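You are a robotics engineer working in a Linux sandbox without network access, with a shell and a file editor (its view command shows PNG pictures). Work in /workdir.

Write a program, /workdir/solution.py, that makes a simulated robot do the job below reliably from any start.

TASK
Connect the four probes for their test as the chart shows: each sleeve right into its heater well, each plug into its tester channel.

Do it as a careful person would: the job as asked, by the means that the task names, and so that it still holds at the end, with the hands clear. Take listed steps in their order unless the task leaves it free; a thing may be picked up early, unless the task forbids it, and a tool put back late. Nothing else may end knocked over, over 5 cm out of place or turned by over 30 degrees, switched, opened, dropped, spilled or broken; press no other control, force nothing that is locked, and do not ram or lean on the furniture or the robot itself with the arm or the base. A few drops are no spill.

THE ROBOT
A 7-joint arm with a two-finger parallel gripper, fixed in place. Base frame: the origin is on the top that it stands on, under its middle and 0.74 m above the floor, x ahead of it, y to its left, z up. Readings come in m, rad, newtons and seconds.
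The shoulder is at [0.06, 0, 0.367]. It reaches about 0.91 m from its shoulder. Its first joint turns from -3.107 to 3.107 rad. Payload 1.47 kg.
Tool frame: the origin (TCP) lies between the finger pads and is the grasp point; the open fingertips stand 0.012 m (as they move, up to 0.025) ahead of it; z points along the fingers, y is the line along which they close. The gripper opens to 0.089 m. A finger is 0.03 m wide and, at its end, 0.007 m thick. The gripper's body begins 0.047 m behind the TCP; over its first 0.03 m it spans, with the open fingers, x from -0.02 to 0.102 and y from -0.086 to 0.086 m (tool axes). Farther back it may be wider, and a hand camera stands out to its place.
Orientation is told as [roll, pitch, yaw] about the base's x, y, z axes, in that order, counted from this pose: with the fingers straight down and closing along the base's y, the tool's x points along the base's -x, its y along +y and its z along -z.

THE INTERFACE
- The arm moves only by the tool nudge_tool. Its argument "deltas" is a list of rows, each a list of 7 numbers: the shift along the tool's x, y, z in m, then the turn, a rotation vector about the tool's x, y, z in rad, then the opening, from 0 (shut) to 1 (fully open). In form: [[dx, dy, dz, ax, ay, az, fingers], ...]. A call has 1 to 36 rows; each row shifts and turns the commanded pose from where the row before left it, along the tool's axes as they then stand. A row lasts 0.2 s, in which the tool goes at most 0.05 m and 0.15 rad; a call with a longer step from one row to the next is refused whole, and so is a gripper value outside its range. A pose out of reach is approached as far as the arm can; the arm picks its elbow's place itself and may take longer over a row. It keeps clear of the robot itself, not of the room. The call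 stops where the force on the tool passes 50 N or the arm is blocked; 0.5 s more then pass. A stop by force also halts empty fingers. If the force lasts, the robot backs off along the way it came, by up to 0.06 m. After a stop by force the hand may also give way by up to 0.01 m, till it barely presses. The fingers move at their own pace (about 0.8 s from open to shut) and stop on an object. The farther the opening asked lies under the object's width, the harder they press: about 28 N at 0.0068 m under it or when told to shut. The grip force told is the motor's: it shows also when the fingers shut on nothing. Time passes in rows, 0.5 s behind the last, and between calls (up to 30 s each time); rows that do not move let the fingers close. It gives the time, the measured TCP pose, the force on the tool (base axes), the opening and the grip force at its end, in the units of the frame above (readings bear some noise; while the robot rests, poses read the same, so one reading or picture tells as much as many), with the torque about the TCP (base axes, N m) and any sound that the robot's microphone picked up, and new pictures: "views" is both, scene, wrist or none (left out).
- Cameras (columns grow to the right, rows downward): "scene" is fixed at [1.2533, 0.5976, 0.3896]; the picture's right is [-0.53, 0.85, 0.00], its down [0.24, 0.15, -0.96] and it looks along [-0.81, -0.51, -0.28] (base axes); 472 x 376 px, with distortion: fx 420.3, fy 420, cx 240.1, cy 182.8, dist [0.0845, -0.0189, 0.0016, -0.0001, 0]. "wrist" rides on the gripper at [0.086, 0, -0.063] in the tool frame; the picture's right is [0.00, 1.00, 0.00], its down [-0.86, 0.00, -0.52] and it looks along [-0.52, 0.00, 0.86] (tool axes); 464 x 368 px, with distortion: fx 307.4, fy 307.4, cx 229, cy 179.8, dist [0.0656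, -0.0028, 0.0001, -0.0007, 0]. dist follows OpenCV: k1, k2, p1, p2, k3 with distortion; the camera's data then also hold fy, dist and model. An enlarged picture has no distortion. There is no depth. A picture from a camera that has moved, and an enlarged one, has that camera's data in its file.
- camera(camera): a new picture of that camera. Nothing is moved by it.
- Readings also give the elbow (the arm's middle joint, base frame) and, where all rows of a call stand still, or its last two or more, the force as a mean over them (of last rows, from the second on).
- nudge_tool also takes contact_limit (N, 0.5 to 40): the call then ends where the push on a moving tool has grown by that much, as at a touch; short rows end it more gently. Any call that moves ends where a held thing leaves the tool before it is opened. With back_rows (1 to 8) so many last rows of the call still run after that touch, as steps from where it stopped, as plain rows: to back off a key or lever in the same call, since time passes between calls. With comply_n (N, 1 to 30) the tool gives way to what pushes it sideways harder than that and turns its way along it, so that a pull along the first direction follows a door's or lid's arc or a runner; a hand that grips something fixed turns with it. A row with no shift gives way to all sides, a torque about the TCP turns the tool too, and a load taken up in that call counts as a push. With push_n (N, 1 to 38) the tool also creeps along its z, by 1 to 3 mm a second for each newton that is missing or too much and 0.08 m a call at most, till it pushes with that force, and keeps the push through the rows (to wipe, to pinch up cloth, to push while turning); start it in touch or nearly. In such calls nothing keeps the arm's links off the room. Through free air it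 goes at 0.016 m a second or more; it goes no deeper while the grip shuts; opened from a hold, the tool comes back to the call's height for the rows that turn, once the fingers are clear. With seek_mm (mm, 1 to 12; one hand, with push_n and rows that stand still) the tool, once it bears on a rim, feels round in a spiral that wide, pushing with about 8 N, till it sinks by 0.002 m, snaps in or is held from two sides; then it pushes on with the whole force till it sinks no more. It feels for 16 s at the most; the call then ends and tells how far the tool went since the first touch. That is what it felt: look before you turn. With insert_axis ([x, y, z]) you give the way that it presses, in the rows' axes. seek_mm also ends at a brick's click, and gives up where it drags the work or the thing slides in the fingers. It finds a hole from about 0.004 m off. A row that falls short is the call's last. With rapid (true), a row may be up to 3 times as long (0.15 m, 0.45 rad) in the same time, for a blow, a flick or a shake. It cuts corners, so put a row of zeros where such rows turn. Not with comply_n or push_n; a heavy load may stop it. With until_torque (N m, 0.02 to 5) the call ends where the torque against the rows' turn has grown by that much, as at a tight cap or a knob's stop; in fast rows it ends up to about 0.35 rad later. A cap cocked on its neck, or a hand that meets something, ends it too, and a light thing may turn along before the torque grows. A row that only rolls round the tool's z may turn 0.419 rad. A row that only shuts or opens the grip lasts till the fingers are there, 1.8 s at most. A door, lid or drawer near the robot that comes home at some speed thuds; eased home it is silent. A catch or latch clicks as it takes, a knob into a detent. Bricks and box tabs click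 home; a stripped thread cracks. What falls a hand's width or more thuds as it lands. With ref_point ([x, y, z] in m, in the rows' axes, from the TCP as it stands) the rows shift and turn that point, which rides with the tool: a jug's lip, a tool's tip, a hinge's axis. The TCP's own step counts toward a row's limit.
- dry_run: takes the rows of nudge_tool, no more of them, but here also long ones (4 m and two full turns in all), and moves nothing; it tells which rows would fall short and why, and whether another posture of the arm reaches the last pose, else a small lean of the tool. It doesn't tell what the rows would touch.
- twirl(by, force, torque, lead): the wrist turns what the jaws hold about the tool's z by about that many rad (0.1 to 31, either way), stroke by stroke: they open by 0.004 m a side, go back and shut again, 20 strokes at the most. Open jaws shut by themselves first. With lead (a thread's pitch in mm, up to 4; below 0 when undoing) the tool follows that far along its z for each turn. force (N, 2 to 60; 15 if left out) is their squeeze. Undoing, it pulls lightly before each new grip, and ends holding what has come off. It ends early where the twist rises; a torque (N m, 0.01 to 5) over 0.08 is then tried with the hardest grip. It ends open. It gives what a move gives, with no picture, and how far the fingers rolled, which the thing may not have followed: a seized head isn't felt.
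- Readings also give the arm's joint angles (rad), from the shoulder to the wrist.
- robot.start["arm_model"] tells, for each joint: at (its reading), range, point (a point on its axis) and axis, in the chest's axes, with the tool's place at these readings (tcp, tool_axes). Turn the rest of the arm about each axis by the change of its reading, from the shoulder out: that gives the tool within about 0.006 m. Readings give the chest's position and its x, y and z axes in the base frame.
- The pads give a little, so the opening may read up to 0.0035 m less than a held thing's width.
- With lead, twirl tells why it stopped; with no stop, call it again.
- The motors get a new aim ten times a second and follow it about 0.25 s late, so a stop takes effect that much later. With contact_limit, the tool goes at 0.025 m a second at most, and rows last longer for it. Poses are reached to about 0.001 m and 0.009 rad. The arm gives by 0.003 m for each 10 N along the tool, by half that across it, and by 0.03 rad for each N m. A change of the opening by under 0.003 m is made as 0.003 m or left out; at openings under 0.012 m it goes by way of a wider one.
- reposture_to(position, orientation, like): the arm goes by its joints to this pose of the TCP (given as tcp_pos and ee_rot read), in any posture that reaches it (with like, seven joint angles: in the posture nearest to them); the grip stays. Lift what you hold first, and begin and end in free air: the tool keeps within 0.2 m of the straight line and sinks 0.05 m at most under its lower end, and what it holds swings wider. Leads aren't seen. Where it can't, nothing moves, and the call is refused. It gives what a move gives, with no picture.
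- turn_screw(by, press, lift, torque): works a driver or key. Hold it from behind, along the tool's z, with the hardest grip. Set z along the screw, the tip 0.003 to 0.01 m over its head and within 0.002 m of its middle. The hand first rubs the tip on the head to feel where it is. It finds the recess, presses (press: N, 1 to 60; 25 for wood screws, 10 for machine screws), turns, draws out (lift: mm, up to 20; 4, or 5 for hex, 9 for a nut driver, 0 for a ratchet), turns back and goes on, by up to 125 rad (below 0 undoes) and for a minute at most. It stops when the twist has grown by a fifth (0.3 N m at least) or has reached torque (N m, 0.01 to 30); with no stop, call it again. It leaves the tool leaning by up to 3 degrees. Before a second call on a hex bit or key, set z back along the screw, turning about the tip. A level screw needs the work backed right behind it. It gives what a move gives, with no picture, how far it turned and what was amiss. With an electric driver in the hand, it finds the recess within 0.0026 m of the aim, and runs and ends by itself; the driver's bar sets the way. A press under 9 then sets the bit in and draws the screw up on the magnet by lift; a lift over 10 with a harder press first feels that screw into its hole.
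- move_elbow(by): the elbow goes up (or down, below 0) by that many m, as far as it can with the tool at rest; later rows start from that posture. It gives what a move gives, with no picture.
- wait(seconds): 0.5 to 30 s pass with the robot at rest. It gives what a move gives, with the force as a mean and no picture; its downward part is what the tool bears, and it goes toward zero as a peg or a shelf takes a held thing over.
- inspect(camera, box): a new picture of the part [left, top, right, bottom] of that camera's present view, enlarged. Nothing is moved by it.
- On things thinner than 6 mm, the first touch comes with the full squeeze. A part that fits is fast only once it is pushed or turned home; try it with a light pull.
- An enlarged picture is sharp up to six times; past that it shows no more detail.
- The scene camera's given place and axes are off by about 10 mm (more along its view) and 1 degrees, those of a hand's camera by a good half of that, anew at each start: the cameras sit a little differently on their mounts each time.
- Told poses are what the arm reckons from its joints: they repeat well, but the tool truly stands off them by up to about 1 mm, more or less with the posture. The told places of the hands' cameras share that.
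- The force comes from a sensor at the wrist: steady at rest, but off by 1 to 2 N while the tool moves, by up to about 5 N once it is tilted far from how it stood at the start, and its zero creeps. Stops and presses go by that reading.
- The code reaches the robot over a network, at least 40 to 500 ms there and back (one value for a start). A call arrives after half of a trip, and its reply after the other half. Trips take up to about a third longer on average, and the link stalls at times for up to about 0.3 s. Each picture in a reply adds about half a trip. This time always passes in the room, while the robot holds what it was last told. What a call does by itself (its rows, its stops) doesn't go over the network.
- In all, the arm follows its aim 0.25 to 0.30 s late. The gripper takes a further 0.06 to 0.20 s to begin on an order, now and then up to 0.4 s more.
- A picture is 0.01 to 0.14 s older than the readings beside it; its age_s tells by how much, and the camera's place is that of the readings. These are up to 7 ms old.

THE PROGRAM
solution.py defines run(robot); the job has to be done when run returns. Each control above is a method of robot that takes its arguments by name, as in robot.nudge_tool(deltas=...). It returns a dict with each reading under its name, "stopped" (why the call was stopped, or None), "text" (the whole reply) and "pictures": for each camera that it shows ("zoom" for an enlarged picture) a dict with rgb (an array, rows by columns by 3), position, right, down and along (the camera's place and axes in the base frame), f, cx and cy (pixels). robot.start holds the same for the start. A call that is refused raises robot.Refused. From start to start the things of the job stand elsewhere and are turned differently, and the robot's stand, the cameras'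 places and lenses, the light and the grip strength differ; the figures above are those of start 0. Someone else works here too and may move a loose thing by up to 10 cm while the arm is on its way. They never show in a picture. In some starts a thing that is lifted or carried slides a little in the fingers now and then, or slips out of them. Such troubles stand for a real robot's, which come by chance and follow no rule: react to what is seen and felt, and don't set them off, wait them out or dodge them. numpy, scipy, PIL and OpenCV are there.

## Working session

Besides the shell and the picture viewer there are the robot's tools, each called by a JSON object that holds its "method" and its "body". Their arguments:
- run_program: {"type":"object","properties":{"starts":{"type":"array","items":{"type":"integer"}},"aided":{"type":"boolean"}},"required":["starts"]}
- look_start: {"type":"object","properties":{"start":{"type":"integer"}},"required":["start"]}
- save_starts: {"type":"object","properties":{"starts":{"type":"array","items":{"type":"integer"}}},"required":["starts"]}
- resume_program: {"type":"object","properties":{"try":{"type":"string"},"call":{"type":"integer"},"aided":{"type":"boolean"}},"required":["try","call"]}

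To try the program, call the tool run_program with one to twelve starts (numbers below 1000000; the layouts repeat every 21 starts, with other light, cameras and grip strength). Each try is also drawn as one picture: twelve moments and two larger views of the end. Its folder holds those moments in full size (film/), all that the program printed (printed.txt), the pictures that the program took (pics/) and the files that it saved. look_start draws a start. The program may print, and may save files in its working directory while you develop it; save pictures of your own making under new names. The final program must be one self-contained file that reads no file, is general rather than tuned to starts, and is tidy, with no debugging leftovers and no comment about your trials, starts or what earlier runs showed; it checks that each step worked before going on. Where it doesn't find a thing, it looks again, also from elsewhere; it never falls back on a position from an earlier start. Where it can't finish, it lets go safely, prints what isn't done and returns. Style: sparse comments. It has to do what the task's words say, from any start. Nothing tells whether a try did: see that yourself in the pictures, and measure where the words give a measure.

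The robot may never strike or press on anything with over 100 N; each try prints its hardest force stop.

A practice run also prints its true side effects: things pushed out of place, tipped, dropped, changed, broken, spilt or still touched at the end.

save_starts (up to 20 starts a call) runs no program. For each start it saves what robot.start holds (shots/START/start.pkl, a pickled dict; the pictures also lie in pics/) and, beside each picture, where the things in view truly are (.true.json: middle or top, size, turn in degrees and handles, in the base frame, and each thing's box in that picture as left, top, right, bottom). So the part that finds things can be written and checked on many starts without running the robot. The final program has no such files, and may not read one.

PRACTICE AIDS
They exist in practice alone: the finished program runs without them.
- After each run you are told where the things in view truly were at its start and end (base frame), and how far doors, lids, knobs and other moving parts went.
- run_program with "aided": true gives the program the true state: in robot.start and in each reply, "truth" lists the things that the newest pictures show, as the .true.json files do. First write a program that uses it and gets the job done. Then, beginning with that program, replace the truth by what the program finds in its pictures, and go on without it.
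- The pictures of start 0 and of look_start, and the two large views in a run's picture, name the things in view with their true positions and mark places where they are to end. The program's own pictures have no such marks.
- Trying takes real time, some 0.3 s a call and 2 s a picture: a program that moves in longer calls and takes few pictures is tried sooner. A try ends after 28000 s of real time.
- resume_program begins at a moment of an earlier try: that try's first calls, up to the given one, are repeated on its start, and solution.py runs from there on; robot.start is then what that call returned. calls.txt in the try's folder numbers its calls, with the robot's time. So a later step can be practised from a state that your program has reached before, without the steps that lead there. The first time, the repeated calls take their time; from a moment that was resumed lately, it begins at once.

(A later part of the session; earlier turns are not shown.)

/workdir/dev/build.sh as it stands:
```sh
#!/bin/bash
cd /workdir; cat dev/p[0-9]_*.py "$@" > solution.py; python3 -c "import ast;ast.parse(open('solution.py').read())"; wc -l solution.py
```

```bash
cd /workdir; cat dev/p5_job.py | head -480
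```

```text
Grip = namedtuple("Grip", "pos rot opening point heading behind")
HANDLE_GAP, LEAD_GAP = (0.005, 0.019), (0.0015, 0.0075)


def hand_points(opening):
    """Points that fill the fingers, the gripper and its camera, in the tool's axes."""
    half = opening / 2
    blocks = ((-0.014, 0.014, half + FINGER_THICK, 0.005, FINGERTIP), (-0.016, 0.016, half + 0.018, -0.02, 0.005),
              (-0.019, 0.019, half + 0.036, -0.044, -0.02), (-0.019, 0.019, half + 0.0505, -0.08, -0.044),
              (0.02, 0.11, 0.045, -0.1, -0.045), (-0.04, 0.04, 0.055, -0.2, -0.08))
    return np.vstack([np.stack(np.meshgrid(np.linspace(x0, x1, 4), np.linspace(-y, y, 5), np.linspace(z0, z1, 6)), -1)
                      .reshape(-1, 3) for x0, x1, y, z0, z1 in blocks])


def gap_to(points, low, high):
    return np.linalg.norm(points - np.clip(points, low, high), axis=1).min()


def grip_pose(point, rot, opening, floor):
    """Tool position that has the point between the fingers, their lowest corner no lower than floor."""
    lowest = (point[2] + FINGERTIP * rot[2, 2] - FINGER_HALF * abs(rot[2, 0])
              - (opening / 2 + FINGER_THICK) * abs(rot[2, 1]))
    return point - rot[:, 2] * max(GRIP_REACH, (lowest - floor) / rot[2, 2])


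def apart(points, point):
    return np.linalg.norm((points - point)[..., :2], axis=-1)


def flat(points, origin, heading):
    """Distances along a heading and across it."""
    return np.abs((points - origin) @ np.array([level(heading), level(heading + np.pi / 2)]).T).T


class Station:
    """The arm, its camera and the fixed things: finds the boxes and reads the chart."""

    def __init__(self, robot):
        self.arm = Arm(robot)
        self.eye = Eye(robot, self.arm)
        self.boxes, self.wiring, self.placed, self.bench = {}, {}, set(), None

    def look_at(self, target, heading, lean, distance, row=0.0, points=None, margin=10):
        """A picture of the target from that side, or None where the arm cannot go there."""
        rot = attitude(heading, lean)
        pos = self.eye.tool_for(rot, target, distance, row)
        return self.eye.look(points, margin) if self.arm.fly(pos, rot, FULL_GAP) else None

    def set_up(self):
        self.arm.move([self.arm.pos[0], max(self.arm.pos[1], 0.1), 0.4], opening=FULL_GAP)
        for heading, y, x in itertools.product(deg([-90, -60, -120]), (0.27, 0.37, 0.17), (0.55, 0.4, 0.66)):
            if self.arm.fly(np.array([x, y, 0.27]), attitude(heading, deg(25))):
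                self.boxes.update({kind: box for kind, (box, _) in find_boxes(self.eye.look()).items()})
            if len(self.boxes) == 2:
                labels = self.measure_boxes()
                if labels:
                    return self.read_chart(labels)
                self.boxes, self.eye.mount[:] = {}, 0
        raise Setback("the holes of the heater and the tester were not found")

    def view_holes(self, kind):
        """Sightings of a box's holes that agree, from several sides, and the labels over the holes."""
        box, rows, agreed, labels = self.boxes[kind], [], [], None
        face = box.corners((-0.08, 0, HOLE_Z - 0.01), (0.08, 0, HOLE_Z + 0.045))
        for aside, lean, distance in ((0, 25, 0.26), (-35, 10, 0.24), (0, -5, 0.3), (35, 10, 0.24), (0, 10, 0.18),
                                      (15, 35, 0.22), (-15, 0, 0.2), (-20, 30, 0.3), (20, 15, 0.3)):
            view = self.look_at(box.middle, box.heading + deg(aside), deg(lean), distance, 0.0, face, 6)
            found = view and find_boxes(view).get(kind)
            if found:
                rows.append((view, *found))
                middle = np.median([row[1].middle for row in rows], 0)
                agreed = [row for row in rows if np.linalg.norm(row[1].middle - middle) < 0.015]
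                labels = next((l for l in (read_labels(*row[:2]) for row in agreed) if l is not None), None)
            if len(agreed) >= 5 and labels is not None:
                break
        return [(view, kind, pixels) for view, _, pixels in agreed], labels if len(agreed) >= 3 else None

    def measure_boxes(self):
        """Places the boxes and the camera exactly; gives the labels of the holes, or None if it failed."""
        sightings, labels = [], {}
        for kind in KINDS:
            seen, labels[kind] = self.view_holes(kind)
            if labels[kind] is None:
                return None
            sightings += seen
        miss = calibrate(self.boxes, sightings, self.eye.mount)
        say("rms", round(miss * 1000, 2), len(sightings), self.eye.mount, [(b.middle, round(wrap(b.heading), 4)) for b in self.boxes.values()]) #D
        self.bench = Box((self.boxes["sleeve"].middle + self.boxes["plug"].middle) / 2, self.boxes["sleeve"].heading)
        return labels if miss < 0.001 else None

    def read_chart(self, labels):
        """Reads the chart from one side after another until two readings agree."""
        bench, readings = self.bench, []
        across, up = np.meshgrid(np.arange(-0.42, 0.42, 0.001), np.arange(0.2, -0.2, -0.001))
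        sheet = bench.at(0, -0.2, 0.17) + across[..., None] * bench.right + up[..., None] * (0.87 * UP + 0.5 * bench.inward)
        for right, (lean, distance) in itertools.product((0, 0.1, -0.1, 0.2, -0.2), ((30, 0.5), (18, 0.46), (35, 0.56))):
            view = self.look_at(bench.at(right, -0.18, 0.17), bench.heading, deg(lean), distance, deg(-3))
            wiring = view and read_chart(view.sample(sheet), labels)
            say("chart", wiring and list(wiring.values())) #D
            if wiring and wiring in readings:
                self.wiring = wiring
                return
            readings.append(wiring)
        raise Setback("the chart could not be read")

    def home(self, key):
        """An end as it sits when it is right in its hole."""
        box = self.boxes[key[1]]
        return End(*key, box.holes[self.wiring[key]], turn(box.heading * UP))

    def clear_of_boxes(self, point, distance):
        return point - self.bench.inward * max(0.0, distance - self.bench.local(point)[1])

    def sight(self, view):
        solids = [box.corners((-0.1, -0.11, 0), (0.1, 0.004, 0.118)) for box in self.boxes.values()]
        solids += [Box(self.home(key).front, self.bench.heading).corners((-0.009, 0, 0.036), (0.009, 0.036, 0.054))
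                   for key in self.placed]
        return Sight(view, self.bench, solids)

    def clearance(self, pos, rot, opening, own=None):
        """How near the hand would come to the boxes, the chart, the robot's stand and the ends in their holes."""
        points = pos + hand_points(opening) @ rot.T
        gaps = [gap_to(box.local(points), (-0.096, -0.11, 0), (0.096, 0, 0.115)) for box in self.boxes.values()]
        gaps += [gap_to(self.bench.local(points), (-0.4, -0.4, 0), (0.4, -0.09, 0.37)),
                 gap_to(points, (-0.1, -0.1, 0), (0.142, 0.215, 0.1)), gap_to(points, (-0.02, -0.08, 0), (0.135, 0.08, 0.45))]
        gaps += [gap_to(Box(self.home(key).front, self.bench.heading).local(points), (-0.007, 0, 0), (0.007, 0.045, 0.052))
                 for key in self.placed - {own}]
        return min(gaps)

    def allows(self, pos, rot, opening):
        """The joint angles for a pose that is clear and in reach, else None."""
        clear = min(self.clearance(pos + rise * UP, rot, opening) for rise in (0, 0.03)) > 0.003
        return self.arm.chain.solve(pos, rot) if clear else None


class Job(Station):
    """Takes the ends to their holes, and shifts those that cannot be taken where they lie."""

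    def __init__(self, robot):
        super().__init__(robot)
        self.sights, self.loose, self.proud = [], {}, {}
        self.setbacks, self.last, self.missed = Counter(), None, []
        self.random = np.random.default_rng(0)

    def survey(self):
        """Looks over the table in front of the boxes and notes the loose ends."""
        self.sights, self.loose = [], {}
        shift = self.random.uniform(-1, 1, 2) * min(0.06, 0.02 * sum(self.setbacks.values()))
        for x in (0.33, 0.66):
            middle = self.bench.at(0, 0.17 + shift[1], 0)
            view = self.look_at(np.array([x + shift[0], middle[1], 0]), self.bench.heading, deg(-20), 0.44, deg(-9))
            if view:
                tag(f"survey") #D
                self.sights.append(self.sight(view))
        for end, sight in sorted(((e, s) for s in self.sights for e in s.ends), key=lambda pair: -pair[0].match):
            key = end.colour, end.kind
            if key not in self.placed and key not in self.loose:
                self.loose[key] = end, sight
        say("loose", *[f"{k[0][0]}{k[1][0]}({e.front[0]*1000:.0f},{self.bench.local(e.front)[1]*1000:.0f},{np.degrees(e.heading):.0f})" for k, (e, _) in self.loose.items()]) #D

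    def look_down(self, point):
        """A sight of the table round a point, from as nearly straight above as the arm reaches, or None."""
        patch = at_height(point, 0) + np.array([[0.085, 0.085, 0], [-0.085, -0.085, 0]])
        for inward, aside in itertools.product((0, 0.05, 0.1, 0.17, -0.06), (0, -60, -90)):
            rot = attitude(self.bench.heading + deg(aside), deg(-20))
            above = self.clear_of_boxes(at_height(point, 0), 0.06) - inward * level(self.arm.chain.bearing(point))
            pos = self.eye.tool_for(rot, above, 0.29, deg(-11))
            if self.clearance(pos, rot, FULL_GAP) > 0.02 and self.arm.fly(pos, rot, FULL_GAP):
                view = self.eye.look(patch, 0)
                tag("down") #D
                return self.sight(view)
        return None

    def handle_grips(self, end, sight):
        """Yields (grip, whether the end can go to its hole in that grip), the best first."""
        others = np.vstack([spots for colour, spots in sight.spots.items() if colour != end.colour])
        own = sight.spots[end.colour]
        leads = np.vstack([others, own[flat(own, end.front, end.heading)[1] > 0.012]])
        along, across = flat(others, end.middle, end.heading)
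        over = others[(along < 0.014) & (across < 0.004)]
        bodies = [e.at(np.linspace(-HANDLE_LENGTH, METAL_LENGTH[e.kind], 20)) for e in sight.ends
                  if np.linalg.norm(e.middle - end.middle) > 0.008]
        bodies = np.vstack(bodies + [np.zeros((0, 3))])
        options = []
        for skew, flip, roll, back, slack in itertools.product(
                deg([0, -10, 10, -20, 20]), (0, 1), deg([0, -10, 10, -18, 18, -24, 24]), (GRIP_BACK, 0.031, 0.003), (0.014, 0.007)):
            heading, point = end.heading + skew + np.pi * flip, end.at(-back)
            opening = 2 * HANDLE_HALF + slack + HANDLE_LENGTH * abs(np.sin(skew)) + 0.005 * abs(roll)
            aside = point + level(heading + np.pi / 2) * np.tan(roll) * point[2]

            def meets(points, margin):
                along, across = flat(points, aside, heading)
                return ((along < FINGER_HALF + margin) & (across < opening / 2 + FINGER_THICK + margin)).any()

            if meets(over, 0.002) or meets(bodies, HANDLE_HALF):
                continue
            floor = 0.0048 if meets(leads, 0.001) else 0.0012 - 0.003 * abs(roll)
            rot = attitude(heading, 0 if flip else LEAN + np.clip(end.pitch, 0, 0.3), roll)
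            pos = grip_pose(point, rot, opening, floor)
            depth = FINGERTIP - np.linalg.norm(pos - point)
            if depth > -0.0015:
                fit = not flip and back == GRIP_BACK and depth > 0.0015 and abs(roll) < deg(12)
                cost = abs(skew) + abs(roll) + (0.014 - slack) * 10 + (floor > 0.002) * 0.3 + (not fit) * 1.5
                options.append((cost, Grip(pos, rot, opening, point, heading - np.pi * flip, back), fit))
        for _, grip, fit in sorted(options, key=lambda option: option[0]):
            joints = self.allows(grip.pos, grip.rot, grip.opening)
            if joints is not None:
                facing = wrap(self.arm.chain.bearing(grip.pos) - np.pi - self.bench.heading)
                yield grip, fit and abs(joints[6] - facing) < deg(165)

    def lead_grip(self, key, sight, near=None):
        """A grip on a free stretch of the lead that lies on the table, as near to that end as can be, or None."""
        points, end, other = sight.leads[key[0]], self.loose.get(key, [None])[0], self.partner(key)
        good = np.ones(len(points), bool) if near is None else apart(points, near) < 0.07
        for point in self.missed[-3:]:
            good &= apart(points, point) > 0.025
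        if other and (other.colour, other.kind) in self.placed:
            good &= apart(points, other.front) > 0.14
        if not good.any():
            return None
        origin = end.front if end else other.front if other else points[0]
        behind = apart(points, origin) if end else LEAD_LENGTH + 0.07 - apart(points, origin)
        others = np.vstack([spots for colour, spots in sight.spots.items() if colour != key[0]])
        rank = np.abs(behind - 0.06) + self.random.uniform(0, 0.02 * self.setbacks[key] + 1e-4, len(points))
        for i in np.flatnonzero(good)[np.argsort(rank[good])][::2]:
            stretch = points[apart(points, points[i]) < 0.014]
            point = stretch.mean(0)
            way = np.linalg.svd(stretch - point, full_matrices=False)[2][0]
            way *= np.sign(way @ (origin - point if end else point - origin)) or 1
            heading = np.arctan2(way[1], way[0])
            own = sight.spots[key[0]]
            along, across = flat(np.vstack([others, own[flat(own, point, heading)[1] > 0.0065]]), point, heading)
            if len(stretch) < 15 or ((along < FINGER_HALF + 0.002) & (across < 0.017)).any():
                continue
            for flip in (0, 1):
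                pos, rot = at_height(point, FINGERTIP - 0.001), attitude(heading + np.pi * flip)
                joints = self.allows(pos, rot, 0.022 if near is None else 0.016)
                if joints is not None and abs(joints[6]) < 2.4:
                    return Grip(pos, rot, 0.016, point, heading, behind[i])
        return None

    def partner(self, key):
        """The other end of the same probe, if it is known."""
        other = key[0], KINDS[1 - KINDS.index(key[1])]
        return self.home(other) if other in self.placed else self.loose.get(other, [None])[0]

    def landing(self, key, grip, towed):
        """A tool pose that lays the gripped probe down with its end free, in reach and turned the right way.

        A towed end, far along the lead, is also drawn some way toward the grip.
        """
        busy = [s.spots[colour] for s in self.sights for colour in COLOURS if colour != key[0]]
        busy += [e.at(np.linspace(0, METAL_LENGTH[e.kind], 5)) for k, (e, _) in self.loose.items() if k[0] != key[0]]
        busy = cKDTree(np.vstack(busy + [[[9, 9, 9]]])[:, :2])
        other, chain = self.partner(key), self.arm.chain
        tied = other is not None and (other.colour, other.kind) in self.placed
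        right, out, spin = (v.ravel() for v in np.meshgrid(
            np.arange(-0.4, 0.4, 0.015), np.arange(0.1, 0.26, 0.015), deg(np.arange(-90, 91, 15))))
        fronts = at_height(self.bench.middle, 0) + np.outer(right, self.bench.right) - np.outer(out, self.bench.inward)
        ways = np.array([level(grip.heading + s) for s in spin])
        ahead = min(grip.behind, 0.12)
        points = fronts - ways * ahead
        line = fronts[:, None] + ways[:, None] * np.linspace(-0.05, 0.02, 8)[:, None]
        room = busy.query(line[..., :2])[0].min(1)
        travel = apart(points, grip.point)
        sideways = np.abs(np.cross(ways, points - grip.point)[:, 2])
        cost = (travel + 0.06 * np.abs(spin) + 8 * np.maximum(0.03 + 0.05 * ahead - room, 0)
                + 4 * ahead * (sideways + ahead * np.abs(spin)))
        if towed:
            distance = apart(grip.point, towed.front)
            cost += 3 * np.maximum(min(distance - 0.12, 0.08) + distance - apart(points, towed.front), 0)
            cost += 2 * np.maximum(0.15 - self.bench.local(points)[:, 1], 0) * (distance > 0.15)
        cost += self.random.uniform(0, 0.05 * self.setbacks[key] + 1e-4, len(cost))
        good = (apart(fronts, chain.points[0]) < 0.69) & (fronts[:, 0] > 0.22) & (travel + 0.05 * np.abs(spin) > 0.03)
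        good &= np.abs(self.bench.local(points)[:, 1] - 0.17) < 0.1
        if tied:
            span = points - other.at(-0.09)
            good &= np.linalg.norm(span[:, :2], axis=1) < LEAD_LENGTH - 0.06 - grip.behind
            cost += 0.15 * (1 - (ways * span).sum(1) / np.linalg.norm(span[:, :2], axis=1))
        start = chain.solve(grip.pos, grip.rot)
        for i in np.flatnonzero(good)[np.argsort(cost[good])][:600]:
            twist = turn(spin[i] * UP)
            pos, rot = at_height(points[i], grip.point[2]) + twist @ (grip.pos - grip.point), twist @ grip.rot
            again = at_height(fronts[i] - ways[i] * GRIP_BACK, 0.028)
            last = wrap(chain.bearing(again) - np.pi - grip.heading - spin[i])
            if not -2.85 < last < 1.0 or self.allows(again, attitude(grip.heading + spin[i], LEAN), 0.04) is None:
                continue
            joints = self.allows(pos, rot, 0.025)
            if joints is not None and abs(joints[6] - start[6] + spin[i]) < 1.5:
                say("  landing", fronts[i], np.degrees([grip.heading + spin[i], spin[i]]), "room", room[i], "behind", grip.behind) #D
                return pos, rot
        raise Setback("no free place to lay it down")

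    def hover(self, grip):
        if not self.arm.fly(grip.pos + 0.06 * UP, grip.rot, grip.opening):
            raise Setback("the arm did not get there")

    def close(self, grip, least, most):
        """Comes down on a grip and shuts the fingers on something of about the right width."""
        arm = self.arm
        arm.move(grip.pos + 0.025 * UP, grip.rot, grip.opening, contact_limit=8, step=0.005, rest=1)
        if not arm.stopped:
            arm.move(grip.pos, grip.rot, contact_limit=4, step=0.002)
        say("  down", (arm.pos - grip.pos) * 1000, arm.stopped and arm.stopped[:30], arm.wrench[0]) #D
        if np.linalg.norm(arm.pos - grip.pos) > 0.0055:
            raise Setback("something is in the fingers' way")
        arm.move(opening=0, rest=3)
        say("  gap", arm.gap) #D
        if not least < arm.gap < most:
            arm.move(opening=grip.opening, rest=2)
            raise Setback("the fingers did not close on it")

    def carry(self, pos, rot, limit=10, **options):
        """Moves what is held, gently, and sees that it still is; tells whether it got there."""
        gap = self.arm.gap
        there = self.arm.sweep(pos, rot, **{"step": 0.01, "contact_limit": limit, **options})
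        if not there: say("  short", (self.arm.pos - pos) * 1000, self.arm.wrench[0], self.arm.stopped and self.arm.stopped[:60]) #D
        if self.arm.gap < 0.6 * gap:
            say("  LOST", gap, self.arm.gap, self.arm.pos, self.arm.stopped) #D
            raise Setback("it slipped out of the fingers")
        return there

    def bring_over(self, pos, rot):
        """Lifts what is held and takes it over pos, turning it only well clear of the boxes."""
        here, facing = at_height(self.arm.aim, CARRY), self.arm.aim_rot
        near, far = self.clear_of_boxes(here, 0.09), self.clear_of_boxes(at_height(pos, CARRY), 0.09)
        for place, frame in ((here, facing), (near, facing), (far, rot), (at_height(pos, CARRY), rot)):
            moves = np.linalg.norm(place - self.arm.aim) > 0.003 or np.linalg.norm(turn_of(frame @ self.arm.rot.T)) > 0.03
            if moves and not self.carry(place, frame):
                raise Setback("its lead is caught")

    def lay(self, pos, rot):
        self.bring_over(pos, rot)
        self.carry(pos + 0.002 * UP, rot, 4, step=0.004)
        self.arm.move(opening=0.022, rest=2)

    def let_go(self):
        """Sets down what is held, opens and rises."""
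        arm = self.arm
        if arm.opening == 0:
            if arm.gap > 0.0015:
                arm.move(self.clear_of_boxes(arm.aim, 0.08), contact_limit=10)
                arm.move(at_height(arm.aim, 0.028), contact_limit=4, step=0.004)
            arm.move(opening=0.022, rest=2)
        arm.move(at_height(arm.aim, max(arm.aim[2], CRUISE)), step=0.02)

    def shift(self, key, grip, width, towed=None):
        """Lays a probe's end somewhere better."""
        place = self.landing(key, grip, towed)
        self.hover(grip)
        self.close(grip, *width)
        self.lay(*place)

    def take(self, end, sight, grip):
        """Grips an end by its handle; gives it as it is held, with the picture that shows it so."""
        arm = self.arm
        self.hover(grip)
        view = self.eye.look(end.at(np.array([-0.05, 0.05])) + [[0, 0, -0.006], [0, 0, 0.04]], 12)
        ray = (sight.view.pos - end.middle) / (sight.view.pos - end.middle)[2]
        fronts = end.front + np.outer(np.arange(-0.002, 0.045, 0.001), ray)
        score = cover(view, end.colour, fronts, np.array([end.frame] * len(fronts)))
        end = End(end.colour, end.kind, fronts[score > score.max() - 0.05].mean(0), end.frame)
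        end = fit_end([sight.view, view], end, (0.003, 0.003, 0.003, 0, 0.1, 0.05))
        tag("near", end); say("  near", end.front * 1000, np.degrees([end.heading, end.pitch]), round(end.match, 2), score.max().round(2)) #D
        if abs(end.pitch) < 0.11:
            height = end.middle[2] if end.middle[2] > HANDLE_HALF + 0.0027 else HANDLE_HALF
            end.front, end.frame = view.on_plane(view.project(end.front), height * UP), turn(end.heading * UP)
        end = fit_end([view], end, (0.001, 0.001, 0, 0, 0, 0.02))
        if end.match < 0.3:
            raise Setback("it is no longer where it was")
        grip = next((g for g, fit in self.handle_grips(end, sight) if fit), None)
        if grip is None:
            raise Setback("it cannot be taken as it lies")
        self.close(grip, 0.011, 0.015)
        frame = turn(heading_of(arm.rot) * UP) @ turn([0, -end.pitch, 0])
        middle = end.middle - arm.rot[:, 1] * ((end.middle - arm.pos) @ arm.rot[:, 1])
        held = End(end.colour, end.kind, middle + frame[:, 0] * HANDLE_LENGTH / 2, frame)
        view = self.eye.look(held.at(np.array([-0.045, METAL_LENGTH[held.kind] + 0.04])), 3)
        prior = held #D
        held = fit_end([view], held, (0.001, 0.001, 0, 0, 0, 0), True)
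        tag("grip", held); say("  grip", (held.tip - prior.tip) @ prior.frame * 1000, np.degrees(held.pitch).round(1), round(held.match, 2)) #D
        if held.match < 0.15:
            raise Setback("the fingers hold something else")
        return held, view

    def poise(self, key, axis, tip):
        """Tool axes that point the held end at its hole; axis and tip are in the tool's axes."""
        home, lean = self.home(key), np.arctan2(axis[2], -axis[0])
        for extra, roll in itertools.product(deg([0, 2, 4]), deg([0, 8, -8, 16, -16])):
            rot = attitude(home.heading, lean + extra, roll)
            pos = home.tip - rot @ tip
            ways = (0.01 * level(self.arm.chain.bearing(pos)), CARRY * UP / 2 - 0.07 * home.frame[:, 0])
            if self.clearance(pos, rot, 0.014, key) > 0.0008 and all(self.arm.chain.solve(pos + way, rot) is not None for way in ways):
                return rot
        raise Setback("it cannot go into its hole as it is held")

    def present(self, key, held, view):
        """Brings a held end before its hole; gives the tool's axes, the tip in these axes, and the hole."""
        arm, home = self.arm, self.home(key)
        axis, tip = arm.rot.T @ held.frame[:, 0], arm.rot.T @ (held.tip - arm.pos)
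        for attempt in range(4):
            rot = self.poise(key, axis, tip)
            pos = home.at(-0.016) - 0.004 * UP - rot @ tip
            if attempt == 0:
                self.bring_over(pos, rot)
            if not self.carry(pos, rot, 8, rest=1):
                raise Setback("the way to the hole is barred")
            expected = held.carried(view.pose, self.eye.foresee(arm.pos, arm.rot).pose)
            view = self.eye.look(np.array([expected.at(-0.045), home.front + 0.012 * UP]), 3)
            held = held_end(view, expected)
            tag("poise", held); say("  poise", (held.tip - expected.tip) @ expected.frame * 1000, np.degrees(held.pitch).round(1), arm.gap, arm.wrench[0]) #D
            axis, tip = arm.rot.T @ held.frame[:, 0], arm.rot.T @ (held.tip - arm.pos)
            if held.match < 0.2 or abs(held.pitch) > 0.5 or (held.middle - arm.pos) @ arm.rot[:, 2] > FINGERTIP:
                raise Setback("it has slid too far in the fingers")
            if abs(held.pitch - expected.pitch) < 0.05 and np.linalg.norm(held.tip - expected.tip) < 0.003:
                return self.poise(key, axis, tip), tip, hole_seen(view, home)
        raise Setback("it keeps sliding in the fingers")

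    def feed(self, key, rot, tip, hole, unloaded):
        """Pushes a held end on in short steps, yielding sideways so that it does not bind; gives how deep it got."""
        arm, inward, snaps = self.arm, self.home(key).frame[:, 0], self.arm.snaps
        for _ in range(60):
            force, torque = arm.wrench - unloaded
            push, depth = -force @ inward, (arm.pos + arm.rot @ tip - hole) @ inward
            missing = METAL_LENGTH[key[1]] - depth
            lever = arm.rot @ tip - inward * depth / 2
            moment = torque - np.cross(lever, force)
            moment -= np.clip(moment, -0.06, 0.06)
            trace(f"{depth*1000:.1f}:{push:.0f}", (arm.pos + arm.rot @ tip - hole) * 1000, force, torque - np.cross(lever, force), turn_of(arm.rot @ rot.T) * 1000, arm.snaps - snaps, arm.gap, arm.stopped) #D
            enough = 8 if depth < 0.004 else 4 if arm.snaps > snaps else 28 if missing > 0.001 else 22
            if push > enough or missing < -0.005 or arm.gap < 0.008 or arm.stopped:
                break
            rot = turn(np.clip(0.08 * moment, -0.015, 0.015)) @ rot
            step = 0.002 if depth < 0.004 else 0.003 if push > 3 else 0.004
            arm.give(step * inward + 0.0002 * (force + push * inward), turn_of(rot @ arm.rot.T) / 2, lever)
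        say("  feed", (arm.pos + arm.rot @ tip - hole)[[0, 2]] * 1000, "snap" if arm.snaps > snaps else "NOSNAP", arm.stopped or "") #D
        for _ in range(8):
            force = arm.wrench[0] - unloaded[0]
            if np.linalg.norm(force) < 2.5:
                break
            arm.give(0.0003 * force + 0.0002 * (force @ inward) * inward)
        return depth

    def insert(self, key, rot, tip, hole):
        """Puts a held end into its hole, feeling for it where it does not enter at once."""
        arm, inward = self.arm, self.home(key).frame[:, 0]
        for attempt, lower in enumerate((0, 0, 0.002, -0.002)):
            self.carry(hole - 0.003 * inward - lower * UP - rot @ tip, rot, 15, step=0.005, rest=1)
            self.carry(hole - 0.002 * inward - lower * UP - rot @ tip, rot, 15, rest=1)
            unloaded = arm.wrench
            if attempt:
                self.carry(arm.aim, rot, None, push_n=9, seek_mm=4, insert_axis=(rot.T @ inward).tolist(), rest=2)
                say("  seek", (arm.pos + arm.rot @ tip - hole) * 1000, arm.stopped and arm.stopped[:70]) #D
                arm.give(-0.001 * inward)
            if self.feed(key, rot, tip, hole, unloaded) > 0.005:
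                return
            self.eye.look(np.array([arm.pos + arm.rot @ tip - 0.08 * inward, hole + 0.012 * UP]), 3); tag("jam") #D
            self.carry(arm.aim - 0.008 * inward, arm.aim_rot, 20)
        raise Setback("it would not go into its hole")

    def release(self):
        self.arm.move(opening=0.021, rest=2)
        self.arm.move(self.arm.aim - 0.003 * self.bench.inward)

    def connect(self, key, end, sight, grip):
        held, view = self.take(end, sight, grip)
        source = self.arm.pos, self.arm.rot
        try:
            self.insert(key, *self.present(key, held, view))
        except Setback:
            if self.arm.gap > 0.008:
                self.lay(*source)
            raise
        self.placed.add(key)
        self.release()

    def press_home(self, key):
        """Grips an end that stands out of its hole and pushes it on."""
        arm, end, home = self.arm, self.proud[key], self.home(key)
```

```bash
cd /workdir; sed -n 480,620p dev/p5_job.py; cat dev/dbg2.py; cat dev/brief.py; cat dev/sum.sh
```

```text
        arm, end, home = self.arm, self.proud[key], self.home(key)
        rot = self.poise(key, *(attitude(0, LEAN).T @ v for v in (
            level(0), level(0) * (METAL_LENGTH[key[1]] + GRIP_BACK) + attitude(0, LEAN)[:, 2] * GRIP_REACH)))
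        point = end.at(-GRIP_BACK)
        grip = Grip(point - rot[:, 2] * GRIP_REACH, rot, 0.024, point, home.heading, GRIP_BACK)
        self.hover(grip)
        unloaded = arm.wrench
        self.close(grip, 0.011, 0.016)
        self.feed(key, rot, arm.rot.T @ (end.tip - arm.pos), home.front, unloaded)
        self.release()

    def check(self, kind):
        """Looks which ends stick in a box, and which of them are not right in."""
        box, keys = self.boxes[kind], [key for key in self.wiring if key[1] == kind]
        row = box.corners((-0.07, 0, HOLE_Z - 0.01), (0.07, 0.07, HOLE_Z + 0.01))
        found = {}
        for aside, lean in ((0, 8), (-25, 0), (25, 15), (-50, 10)):
            view = self.look_at(box.at(0, 0.02, HOLE_Z), box.heading + deg(aside), deg(lean), 0.22, 0.0, row, 6)
            for key in keys:
                if view and key not in found:
                    found.update({key: end for end in [end_in_hole(view, self.home(key))] if end})
            if view and all(key in found for key in keys if key in self.placed):
                break
        self.placed = self.placed - set(keys) | set(found)
        self.proud = {key: end for key, end in {**self.proud, **found}.items()
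                      if key in self.placed and self.boxes[key[1]].local(end.front)[1] > 0.002}

    def close_look(self, key):
        """An end seen from above, the best grip on its handle, whether that is fit for its hole, and the sight."""
        end = self.loose.get(key, [None])[0]
        sight = end and apart(end.middle, self.arm.chain.points[0]) < 0.76 and self.look_down(end.middle)
        near = [e for e in sight.ends if e.colour == key[0] and apart(e.middle, end.middle) < 0.06] if sight else []
        if not near:
            if sight and self.setbacks[key] % 2 == 0:
                raise Setback("it is no longer where it was")
            return None, None, False, None
        end = min(near, key=lambda e: e.kind != key[1])
        if (key[0], end.kind) in self.placed:
            end.kind = key[1]
        grip, fit = next(self.handle_grips(end, sight), (None, False))
        say("  above", key, end.kind, end.front[:2] * 1000, round(np.degrees(end.heading)), round(end.match, 2), grip and (grip.pos[2].round(4), round(grip.opening, 3), grip.behind, np.degrees(wrap(grip.heading - end.heading)).round(), grip.rot[2, 1].round(2)), fit) #D
        return end, grip, fit, sight

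    def due(self, key):
        """A probe's sleeve goes in before its plug, unless that keeps failing."""
        sleeve = key[0], "sleeve"
        return key == sleeve or sleeve in self.placed or self.setbacks[sleeve] > 8

    def advance(self, key):
        """Connects an end, or else lays it better: by its handle, its lead or the probe's other end."""
        tries, other = self.setbacks[key], (key[0], KINDS[key[1] == "sleeve"])
        end, grip, fit, sight = self.close_look(key)
        if fit and self.due((key[0], end.kind)) and tries % 4 != 3:
            return self.connect((key[0], end.kind), end, sight, grip)
        if grip and tries % 8 != 7:
            return self.shift((key[0], end.kind), grip, HANDLE_GAP)
        towed = self.loose.get(key, [None])[0]
        grip = min(filter(None, (self.lead_grip(key, s) for s in self.sights)), key=lambda g: g.behind, default=None)
        sight = grip and self.look_down(grip.point)
        grip = sight and self.lead_grip(key, sight, grip.point)
        if grip:
            say("  lead", grip.point, np.degrees(grip.heading).round(), grip.behind.round(3)) #D
            self.missed.append(grip.point)
            self.shift(key, grip, LEAD_GAP, towed)
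            return self.missed.pop()
        end, grip, _, _ = self.close_look(other)
        if grip is None:
            raise Setback("no part of the probe can be gripped")
        self.shift((key[0], end.kind), grip, HANDLE_GAP, towed)

    def urgency(self, key):
        """Lower for the ends to take first: those close to the boxes, which connected leads would hang over."""
        begun = any(k[0] == key[0] for k in self.placed)
        cost = 0.15 * self.setbacks[key] - 0.6 * begun - 0.2 * (key == self.last)
        if key not in self.loose:
            return cost + 0.6 + 2 * (not self.due(key))
        right, out, _ = self.bench.local(self.loose[key][0].middle)
        ready = next(self.handle_grips(*self.loose[key]), (None, False))[1] and self.due(key)
        if out < 0.075 and (abs(right) < 0.25 or self.due(key)) and not ready:
            return cost - 1.0 + out
        nearest = min(self.bench.local(end.middle)[1] for k, (end, _) in self.loose.items() if k[0] == key[0])
        return cost + nearest + 0.04 * (not ready) + 2 * (not self.due(key))

    def step(self):
        """Brings one end nearer to being connected, and looks at the box afterward."""
        proud = [key for key in self.proud if self.setbacks[key] < 4 or len(self.placed) == len(self.wiring)]
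        if not proud:
            self.survey()
        key = proud[0] if proud else min((key for key in self.wiring if key not in self.placed), key=self.urgency)
        say(f"== {self.arm.reply['time']:.0f}s", *key, self.setbacks[key], "PROUD" if proud else "", "call", CALLS[0]) #D
        before, failed = set(self.placed), False
        try:
            self.press_home(key) if proud else self.advance(key)
        except Setback as setback:
            say("  SETBACK", setback) #D
            failed = True
        self.let_go()
        for kind in KINDS:
            if kind == key[1] and (failed or proud) or any(k[1] == kind for k in self.placed - before):
                self.check(kind)
        self.setbacks[key] += failed or key == self.last and key in self.undone()
        self.last = key

    def undone(self):
        return [key for key in itertools.product(COLOURS, KINDS) if key not in self.placed or key in self.proud]

    def work(self):
        self.set_up()
        for _ in range(32):
            self.step()
            if not self.undone():
                for kind in KINDS:
                    self.check(kind)
                if not self.undone():
                    return
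        raise Setback("too many steps went wrong")


def run(robot):
    job = Job(robot)
    try:
        job.work()
        outcome = "All four probes are connected as the chart shows."
    except (Setback, robot.Refused) as reason:
        outcome = f"Not done ({reason}). Not connected: {', '.join(' '.join(key) for key in job.undone())}."
    job.let_go()
    job.arm.move(at_height(job.arm.aim, max(job.arm.aim[2], 0.25)))
    print(outcome)


import pickle, sys, time
np.set_printoptions(precision=3, suppress=True, linewidth=250, legacy="1.25")
LOG = open("log.txt", "w"); TRACE = open("trace.txt", "w"); PICS = []; TRUTH = [None]
def fmt(x):
    if isinstance(x, np.ndarray) and x.ndim == 1 and np.abs(x).max() > 0.9: return "[" + " ".join(f"{v:.1f}" for v in x) + "]"
    return x
def say(*a):
    print(*map(fmt, a), file=LOG, flush=True)
    if a[0].startswith("=="): print(*a, file=TRACE, flush=True)
def trace(short, *a):
    print(" " + short, end="", file=LOG); print(short, *map(fmt, a), file=TRACE, flush=True)
_look = Eye.look
def look(self, points=None, margin=10):
    v = _look(self, points, margin); arm = self.arm
    if not PICS or PICS[-1]["P"]["rgb"] is not v.rgb:
        PICS.append(dict(P=dict(rgb=v.rgb, position=v.told_pos, right=v.told_axes[0], down=v.told_axes[1], along=v.told_axes[2], f=v.focal[0], fy=v.focal[1], cx=v.middle[0], cy=v.middle[1], dist=v.dist), p=arm.pos, R=arm.rot, q=arm.joints, gap=arm.gap, mount=v.mount.copy(), t=arm.reply["time"], truth=TRUTH[0], placed=set(JOB[0].placed)))
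    return v
Eye.look = look
def tag(name, end=None):
    PICS[-1]["tag"] = name
    print(f" [{len(PICS)-1}]", end="", file=LOG)
    if end is not None:
        PICS[-1].setdefault("ends", []).append((end.colour, end.kind, end.front, end.frame))
        for t in (TRUTH[0] or []) if name != "seat" else []:
            if end.colour in t["name"] and end.kind in t["name"]:
                mid = end.at((METAL_LENGTH[end.kind] - HANDLE_LENGTH) / 2)
                print("<", fmt((np.array(t["centre"]) - mid) @ end.frame * 1000 + 1e-9), "tilt", t.get("tilt"), ">", end="", file=LOG)
_init = Job.__init__; JOB = []
def init(self, robot):
    _init(self, robot); JOB.append(self)
Job.__init__ = init
class Proxy:
    def __init__(self, robot): self.r = robot
    def __getattr__(self, n):
        f = getattr(self.r, n)
        if n not in ("camera", "inspect", "nudge_tool", "reposture_to"): return f
        def g(**k):
            out = f(**k); CALLS[0] += 1
            if n in ("camera", "inspect"): TRUTH[0] = out.get("truth")
            for l in out["text"].splitlines():
                if l.startswith("heard") and "snap" not in l: say("  HEARD", l)
            if out.get("stopped") and "as much as was asked" not in out["stopped"] and "seek_mm" not in k: say("  STOP", CALLS[0], out["stopped"][:150])
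            return out
        return g
CALLS = [0]
_run = run
def run(robot):
    t0 = time.time()
    try: _run(Proxy(robot))
    finally:
        j = JOB[0]; PICS[0]["boxes"] = {k: (b.middle, b.heading) for k, b in j.boxes.items()}; PICS[0]["wiring"] = j.wiring
        pickle.dump(PICS, open("log.pkl", "wb")); say("END", j.arm.reply["time"], len(PICS), "real", round(time.time() - t0), "cpu", round(time.process_time()), {k: v for k, v in j.setbacks.items() if v})
import sys,glob,re
for r in sorted(glob.glob(sys.argv[1]+'_*'),key=lambda r:int(r.split('start')[1])):
    out=[]
    try: T=open(r+'/log.txt').read()
    except Exception: print(r,'no log'); continue
    for blk in T.split('== ')[1:]:
        h=blk.split(); k=h[1][0]+h[2][0]; ev=''
        if 'PROUD' in blk.split('\n')[0]: ev+='P'
        if '  lead ' in blk: ev+='L'
        elif 'landing' in blk: ev+='H'
        for m in re.findall(r'feed \[.*?\] (snap|NOSNAP)',blk): ev+='+' if m=='snap' else '-'
        if 'seek' in blk: ev+='s'
        if blk.count('  poise ')>1: ev+='r'*(blk.count('  poise ')-1)
        if 'LOST' in blk: ev+='!LOST'
        if 'HEARD' in blk: ev+='!'+re.search(r'HEARD heard: (.*)',blk).group(1)[:12]
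        if 'STOP' in blk: ev+='!STOP'
        m=re.search(r'SETBACK (.*)',blk)
        if m: ev+='('+' '.join(m.group(1).split()[-3:])+')'
        out.append(k+ev)
    print(r.split('start')[1]+':',' '.join(out),'|',' '.join(T.strip().split('\n')[-1].split()[:2]))
#!/bin/bash
# compact log of one run
grep -v "^  down\|^  gap\|  seat\|^  raw\|^  hole\|  near \|  grip \|  poise \|^rms\|^chart" $1/log.txt | sed 's/ [-0-9.:]* *[-0-9.: ]*  feed/ feed/; s/above ([^)]*)/above/; s/room \([0-9.]\{5\}\)[0-9]* behind \([0-9.]\{1,5\}\)[0-9]*/room \1 behind \2/' | cut -c1-${2:-170}
```

```bash
cd /workdir; cat dev/p4_probes.py
```

```text
class End:
    """One end of a probe: the middle of its handle's front face, and axes whose x runs along the metal."""

    def __init__(self, colour, kind, front, frame):
        self.colour, self.kind, self.front, self.frame = colour, kind, front, frame
        self.match = self.score = 0.0

    @property
    def heading(self):
        return np.arctan2(self.frame[1, 0], self.frame[0, 0])

    @property
    def pitch(self):
        return np.arcsin(self.frame[2, 0])

    @property
    def middle(self):
        return self.at(-HANDLE_LENGTH / 2)

    @property
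    def tip(self):
        return self.at(METAL_LENGTH[self.kind])

    def at(self, along):
        return self.front + np.multiply.outer(along, self.frame[:, 0])

    def nudged(self, change):
        """Shifted along its own axes by change[:3] and turned about its handle's middle by change[3:]."""
        frame = self.frame @ turn(change[3:])
        front = self.middle + self.frame @ change[:3] + frame[:, 0] * HANDLE_LENGTH / 2
        return End(self.colour, self.kind, front, frame)

    def carried(self, before, after):
        """As it stands when what holds it has gone from one (position, axes) to another."""
        spin = after[1] @ before[1].T
        return End(self.colour, self.kind, after[0] + spin @ (self.front - before[0]), spin @ self.frame)


def probe_parts(kind):
    """Points that span the handle, its strain relief and the metal, each a convex body."""
    def rings(*sections):
        angles = np.linspace(0, 2 * np.pi, 24, endpoint=False)
        return np.array([[x, r * np.cos(a), r * np.sin(a)] for x, r in sections for a in angles])

    half = np.array([HANDLE_LENGTH / 2, HANDLE_HALF, HANDLE_HALF])
    corners = [(half - CHAMFER * (1 - face)) * sign for face in np.eye(3) for sign in itertools.product((-1, 1), repeat=3)]
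    length, radius = METAL_LENGTH[kind], METAL_RADIUS[kind]
    return (np.array(corners) - [HANDLE_LENGTH / 2, 0, 0],
            rings((-HANDLE_LENGTH, 0.0039), (-HANDLE_LENGTH - RELIEF, 0.0027)),
            rings((0, radius), (length - 0.0007, radius), (length, radius - 0.0007)))


PARTS = {kind: probe_parts(kind) for kind in KINDS}
LYING = (0.003, 0.003, 0, 0, 0, 0.12)
STOPS = 60


def silhouette(view, end):
    """Points on an end's outline in its own axes, their outward normals in the picture, and their parts."""
    hulls, points, normals, parts = [], [], [], []
    for part in PARTS[end.kind]:
        pixels = view.project(end.front + part @ end.frame.T).astype(np.float32)
        order = cv2.convexHull(pixels, returnPoints=False)[:, 0]
        hulls.append((part[np.r_[order, order[0]]], pixels[np.r_[order, order[0]]]))
    spacing = 0.001 * view.scale(end.front)
    for i, (corners, pixels) in enumerate(hulls):
        way = np.r_[0, np.cumsum(np.linalg.norm(np.diff(pixels, axis=0), axis=1))]
        stops = np.linspace(0, way[-1], max(8, int(way[-1] / spacing)), endpoint=False)
        both = np.array([np.interp(stops, way, column) for column in np.hstack([corners, pixels]).T]).T
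        tangent = np.roll(both[:, 3:], -1, 0) - np.roll(both[:, 3:], 1, 0)
        cover = hulls[0 if i else 1][1]
        for point, (dx, dy) in zip(both, tangent):
            free = cv2.pointPolygonTest(cover, tuple(point[3:]), True) < -0.5 * spacing
            if free and (i != 1 or point[0] > 0.0005 - HANDLE_LENGTH - RELIEF) and view.inside(point[3:], 1):
                points.append(point[:3])
                normals.append(unit(np.array([dy, -dx])))
                parts.append(i)
    return np.reshape(points, (-1, 3)), np.reshape(normals, (-1, 2)), np.array(parts)


def edge_profiles(view, end, reach, blur, held):
    """For each outline point: the edges along its normal, how a nudge moves it there, its weight, whether it is coloured."""
    points, normals, parts = silhouette(view, end)
    if held:
        free = (parts != 0) | (np.abs(normals[:, 0]) < 0.85)
        points, normals, parts = points[free], normals[free], parts[free]
    if len(points) == 0:
        return np.zeros((0, 2 * STOPS + 1)), np.zeros((0, 6)), np.zeros(0), np.zeros(0, bool)
    scale, pixels = view.scale(end.front), view.project(end.front + points @ end.frame.T)
    step = reach * scale / STOPS
    rgb = lookup(view.rgb, pixels[:, None] + np.arange(-STOPS, STOPS + 1)[:, None] * step * normals[:, None])
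    width = max(0.6, 0.00014 * scale) / step
    edge = np.linalg.norm(ndimage.gaussian_filter1d(np.log(rgb + 14.0), width, axis=1, order=1), axis=2) * width
    edge /= ndimage.maximum_filter1d(edge, int(3 * width) * 2 + 1, axis=1) + 0.04
    tint = ndimage.gaussian_filter1d(np.clip(tints(rgb)[..., COLOURS.index(end.colour)], 0, 2), width, axis=1)
    inner, outer = (ndimage.shift(tint, (0, side * int(2 * width + 1)), order=0, mode="nearest") for side in (1, -1))
    edge *= np.where(parts[:, None] < 2, np.clip(inner, 0, 1) * np.clip(0.35 + inner - outer, 0, 1),
                     np.clip(1.5 - inner, 0, 1))
    if blur:
        edge = ndimage.gaussian_filter1d(edge, blur * scale / step, axis=1) * np.hypot(1, blur * scale / step / width)
    moved = [end.nudged(change) for change in np.eye(6) * 1e-4]
    motion = np.array([((view.project(e.front + points @ e.frame.T) - pixels) * normals).sum(1) for e in moved]).T
    lengthwise = unit(view.project(end.tip) - view.project(end.front))
    return edge, motion / 1e-4 / step, 1 + 2 * np.abs(normals @ lengthwise), parts < 2


def fit_end(views, end, spread, held=False):
    """Fits an end to the edges in the views; spread is how far off it may be, in the terms of End.nudged."""
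    random, spread, total = np.random.default_rng(0), np.array(spread, float), np.zeros(6)
    for share, reach, blur in ((1.0, 0.008, 0.0006), (0.4, 0.004, 0.0002), (0.15, 0.003, 0.0)):
        found = [edge_profiles(view, end, reach, blur, held) for view in views]
        edge, motion, weight, coloured = (np.concatenate(column) for column in zip(*found))
        if coloured.sum() < 10:
            return end.nudged(np.zeros(6))

        def strength(changes):
            stops = np.clip(np.rint(changes @ motion.T).astype(int) + STOPS, 0, 2 * STOPS)
            return edge[np.arange(len(edge)), stops]

        mean, scatter = np.zeros(6), np.diag(spread * share) ** 2
        for _ in range(10):
            changes = random.multivariate_normal(mean, scatter, 500)
            cost = 0.012 * np.log1p(((total + changes) / (spread + 1e-9)) ** 2).sum(1)
            best = changes[np.argsort(cost - strength(changes) @ weight / weight.sum())[:40]]
            mean, scatter = best.mean(0), 1.5 * np.cov(best.T) + np.diag(spread * 0.01) ** 2
        end, total = end.nudged(mean), total + mean
    end.match, end.score = strength(mean)[coloured].mean(), strength(mean) @ weight / weight.sum()
    return end


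def cover(view, colour, fronts, frames):
    """How well the patch of that colour agrees with a handle at each of the places."""
    inside = [[x, y, 0] for x in np.arange(-0.027, 0, 0.006) for y in (-0.004, 0.004)]
    inside += [[x, 0, 0] for x in (-0.033, -0.036, -0.039, -0.042)]
    outside = [[x, y, 0] for x in (-0.034, -0.02, -0.006) for y in (-0.013, 0.013)] + [[0.009, 0, 0.003]] * 3
    points = fronts[:, None] + np.einsum("nij,kj->nki", frames, np.array(inside + outside))
    shown = view.sample(points, np.clip(tints(view.rgb, 1.2)[..., COLOURS.index(colour)] - 0.5, 0, 1))
    return shown[:, :len(inside)].mean(1) - 0.7 * shown[:, len(inside):].mean(1)


def kind_of(view, end):
    """A sleeve's metal goes on, whiter and brighter than the table, where a plug's pin has ended."""
    x, y = np.meshgrid(np.arange(0.018, 0.0301, 0.001), np.array([-9, -7, -2, -1, 0, 1, 2, 7, 9]) / 1000)
    rgb = view.sample(end.at(x) + y[..., None] * end.frame[:, 1])
    plain, shade = tints(rgb, 0.1).max(2) < 0.6, np.log(rgb + 10.0)
    core, flank = shade[plain & (np.abs(y) < 0.003)], shade[plain & (np.abs(y) > 0.003)]
    if min(len(core), len(flank)) < 5:
        return "plug"
    red, _, blue = np.median(core, 0) - np.median(flank, 0)
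    gleam = np.percentile(core.mean(1), 85) - np.median(flank.mean(1))
    return "sleeve" if (blue - red) / 0.15 + min(gleam, 0.2) / 0.3 > 0.85 else "plug"


def end_at(view, colour, middle):
    """The end whose handle lies about there."""
    places = list(itertools.product(deg(np.arange(0, 360, 10)), np.arange(0.009, 0.0211, 0.003)))
    frames = np.array([turn(heading * UP) for heading, _ in places])
    fronts = np.array([middle + level(heading) * ahead for heading, ahead in places])
    score = cover(view, colour, fronts, frames)
    opposite = frames[:, :, 0] @ frames[score.argmax(), :, 0] < 0
    ends = [fit_end([view], End(colour, "plug", fronts[i], frames[i]), LYING)
            for i in (score.argmax(), np.where(opposite, score, -9).argmax())]
    end = max(ends, key=lambda e: e.match + cover(view, colour, e.front[None], e.frame[None])[0])
    return end if kind_of(view, end) == "plug" else fit_end([view], End(colour, "sleeve", end.front, end.frame), LYING)


def held_end(view, expected):
    """How an end sits in the fingers. One picture tells little along its rays, so a shift along them is doubted."""
    guesses = [expected.nudged(np.array([0, 0, z, 0, tilt, 0])) for z in (0, -0.005) for tilt in deg(range(-24, 25, 4))]
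    fits = [fit_end([view], guess, (0.001, 0.0004, 0.002, 0, 0.025, 0), True) for guess in guesses]
    end = max(fits, key=lambda e: e.score - 0.1 * abs(e.pitch - expected.pitch) - 5 * np.linalg.norm(e.middle - expected.middle))
    ray, change = unit(end.middle - view.pos), end.middle - expected.middle
    bound = np.linalg.norm(np.cross(change, ray)) + 0.0005
    say("  raw", change @ expected.frame * 1000, np.degrees(end.pitch - expected.pitch).round(1), end.match.round(2), end.score.round(2)) #D
    end.front = end.front - ray * (change @ ray - np.clip(change @ ray, -bound, bound))
    return end


def hole_seen(view, home):
    """The middle of a hole as the picture shows it, looked for close to where it is expected."""
    radius = 0.0043 if home.kind == "sleeve" else 0.0023
    plane = np.array([home.frame[:, 1], UP])
    angles = np.linspace(0, 2 * np.pi, 24, endpoint=False)
    ring = np.stack([np.cos(angles), np.sin(angles)], 1) @ plane
    places = home.front + np.array(list(itertools.product(np.arange(-0.002, 0.0021, 0.0001), repeat=2))) @ plane
    grey = cv2.GaussianBlur(np.log(view.rgb.mean(2, dtype=np.float32) + 10), (0, 0), 1)
    inner, outer = (view.sample(places[:, None] + ring * (radius + side), grey) for side in (-0.0003, 0.0003))
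    contrast = np.clip(outer - inner, -0.3, 0.3).mean(1)
    say("  hole", (places[contrast.argmax()] - home.front) * 1000, contrast.max().round(2)) #D
    return places[contrast.argmax()] if contrast.max() > 0.15 else home.front


def end_in_hole(view, home):
    """The end as it sticks in its hole, or None if it is not there."""
    guesses = [home.nudged(np.array([-out, 0, 0, 0, 0, 0])) for out in np.arange(0, METAL_LENGTH[home.kind], 0.005)]
    score = cover(view, home.colour, np.array([e.front for e in guesses]), np.array([home.frame] * len(guesses)))
    if score.max() < 0.3:
        return None
    fits = [fit_end([view], guesses[i], (0.003, 0.001, 0.0003, 0, 0.02, 0.02)) for i in {0, score.argmax()}]
    end = max(fits, key=lambda e: e.match)
    tag("seat", end); say("  seat", home.colour, home.kind, (end.front - home.front) @ home.frame * 1000, round(end.match, 2), score.max().round(2)) #D
    return end if end.match > 0.35 and np.abs((end.front - home.front) @ home.frame[:, 1:]).max() < 0.004 else None


class Sight:
    """The loose ends that a picture shows, and by colour the points of the table that probes cover."""

    def __init__(self, view, bench, solids):
        self.view, self.ends, self.spots, self.leads = view, [], {}, {}
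        ground = view.on_plane(np.dstack(np.meshgrid(range(view.width), range(view.height))), HANDLE_HALF * UP)
        local, scale = bench.local(ground), view.scale(ground)
        shown = ((np.abs(local[..., 0]) < 0.6) & (np.abs(local[..., 1] - 0.1) < 0.27) & (scale > 0)).astype(np.uint8)
        for corners in solids:
            if (view.scale(corners) > 0).all():
                cv2.fillConvexPoly(shown, cv2.convexHull(view.project(corners).astype(np.int32)), 0)
        masks = (tints(view.rgb) > 1) & (shown[..., None] > 0)
        size = int(0.003 * np.median(scale)) * 2 + 3
        disc = cv2.getStructuringElement(cv2.MORPH_ELLIPSE, (size, size))
        for colour, mask in zip(COLOURS, np.moveaxis(masks, -1, 0)):
            bridged = cv2.morphologyEx(mask.astype(np.uint8), cv2.MORPH_CLOSE, disc) & (
                cv2.dilate((masks.any(2) & ~mask).astype(np.uint8), np.ones((5, 5))) | mask)
            half = cv2.distanceTransform(bridged, cv2.DIST_L2, 5) / np.abs(scale)
            self.spots[colour] = thinned(ground[mask])
            self.leads[colour] = thinned(ground[mask & (ndimage.maximum_filter(half, 2 * size) < 0.004)])
            labels, count = ndimage.label(half > 0.0045)
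            for patch in (labels == i + 1 for i in range(count)):
                points = ground[patch]
                if 1e-5 < (scale[patch] ** -2).sum() < 7e-4 and np.ptp(points, axis=0).max() < 0.06:
                    self.ends.append(end_at(view, colour, points.mean(0)))
        self.ends = sorted((end for end in self.ends if end.match > 0.33
                            and view.inside(view.project(end.at(np.array([-0.036, 0.028]))), 1).all()),
                           key=lambda end: -end.match)


def thinned(points):
    return points[np.unique(np.rint(points[:, :2] / 0.0015), axis=0, return_index=True)[1]]
```

```bash
cd /workdir; dev/build.sh dev/dbg2.py
```

```text
1369 solution.py
```

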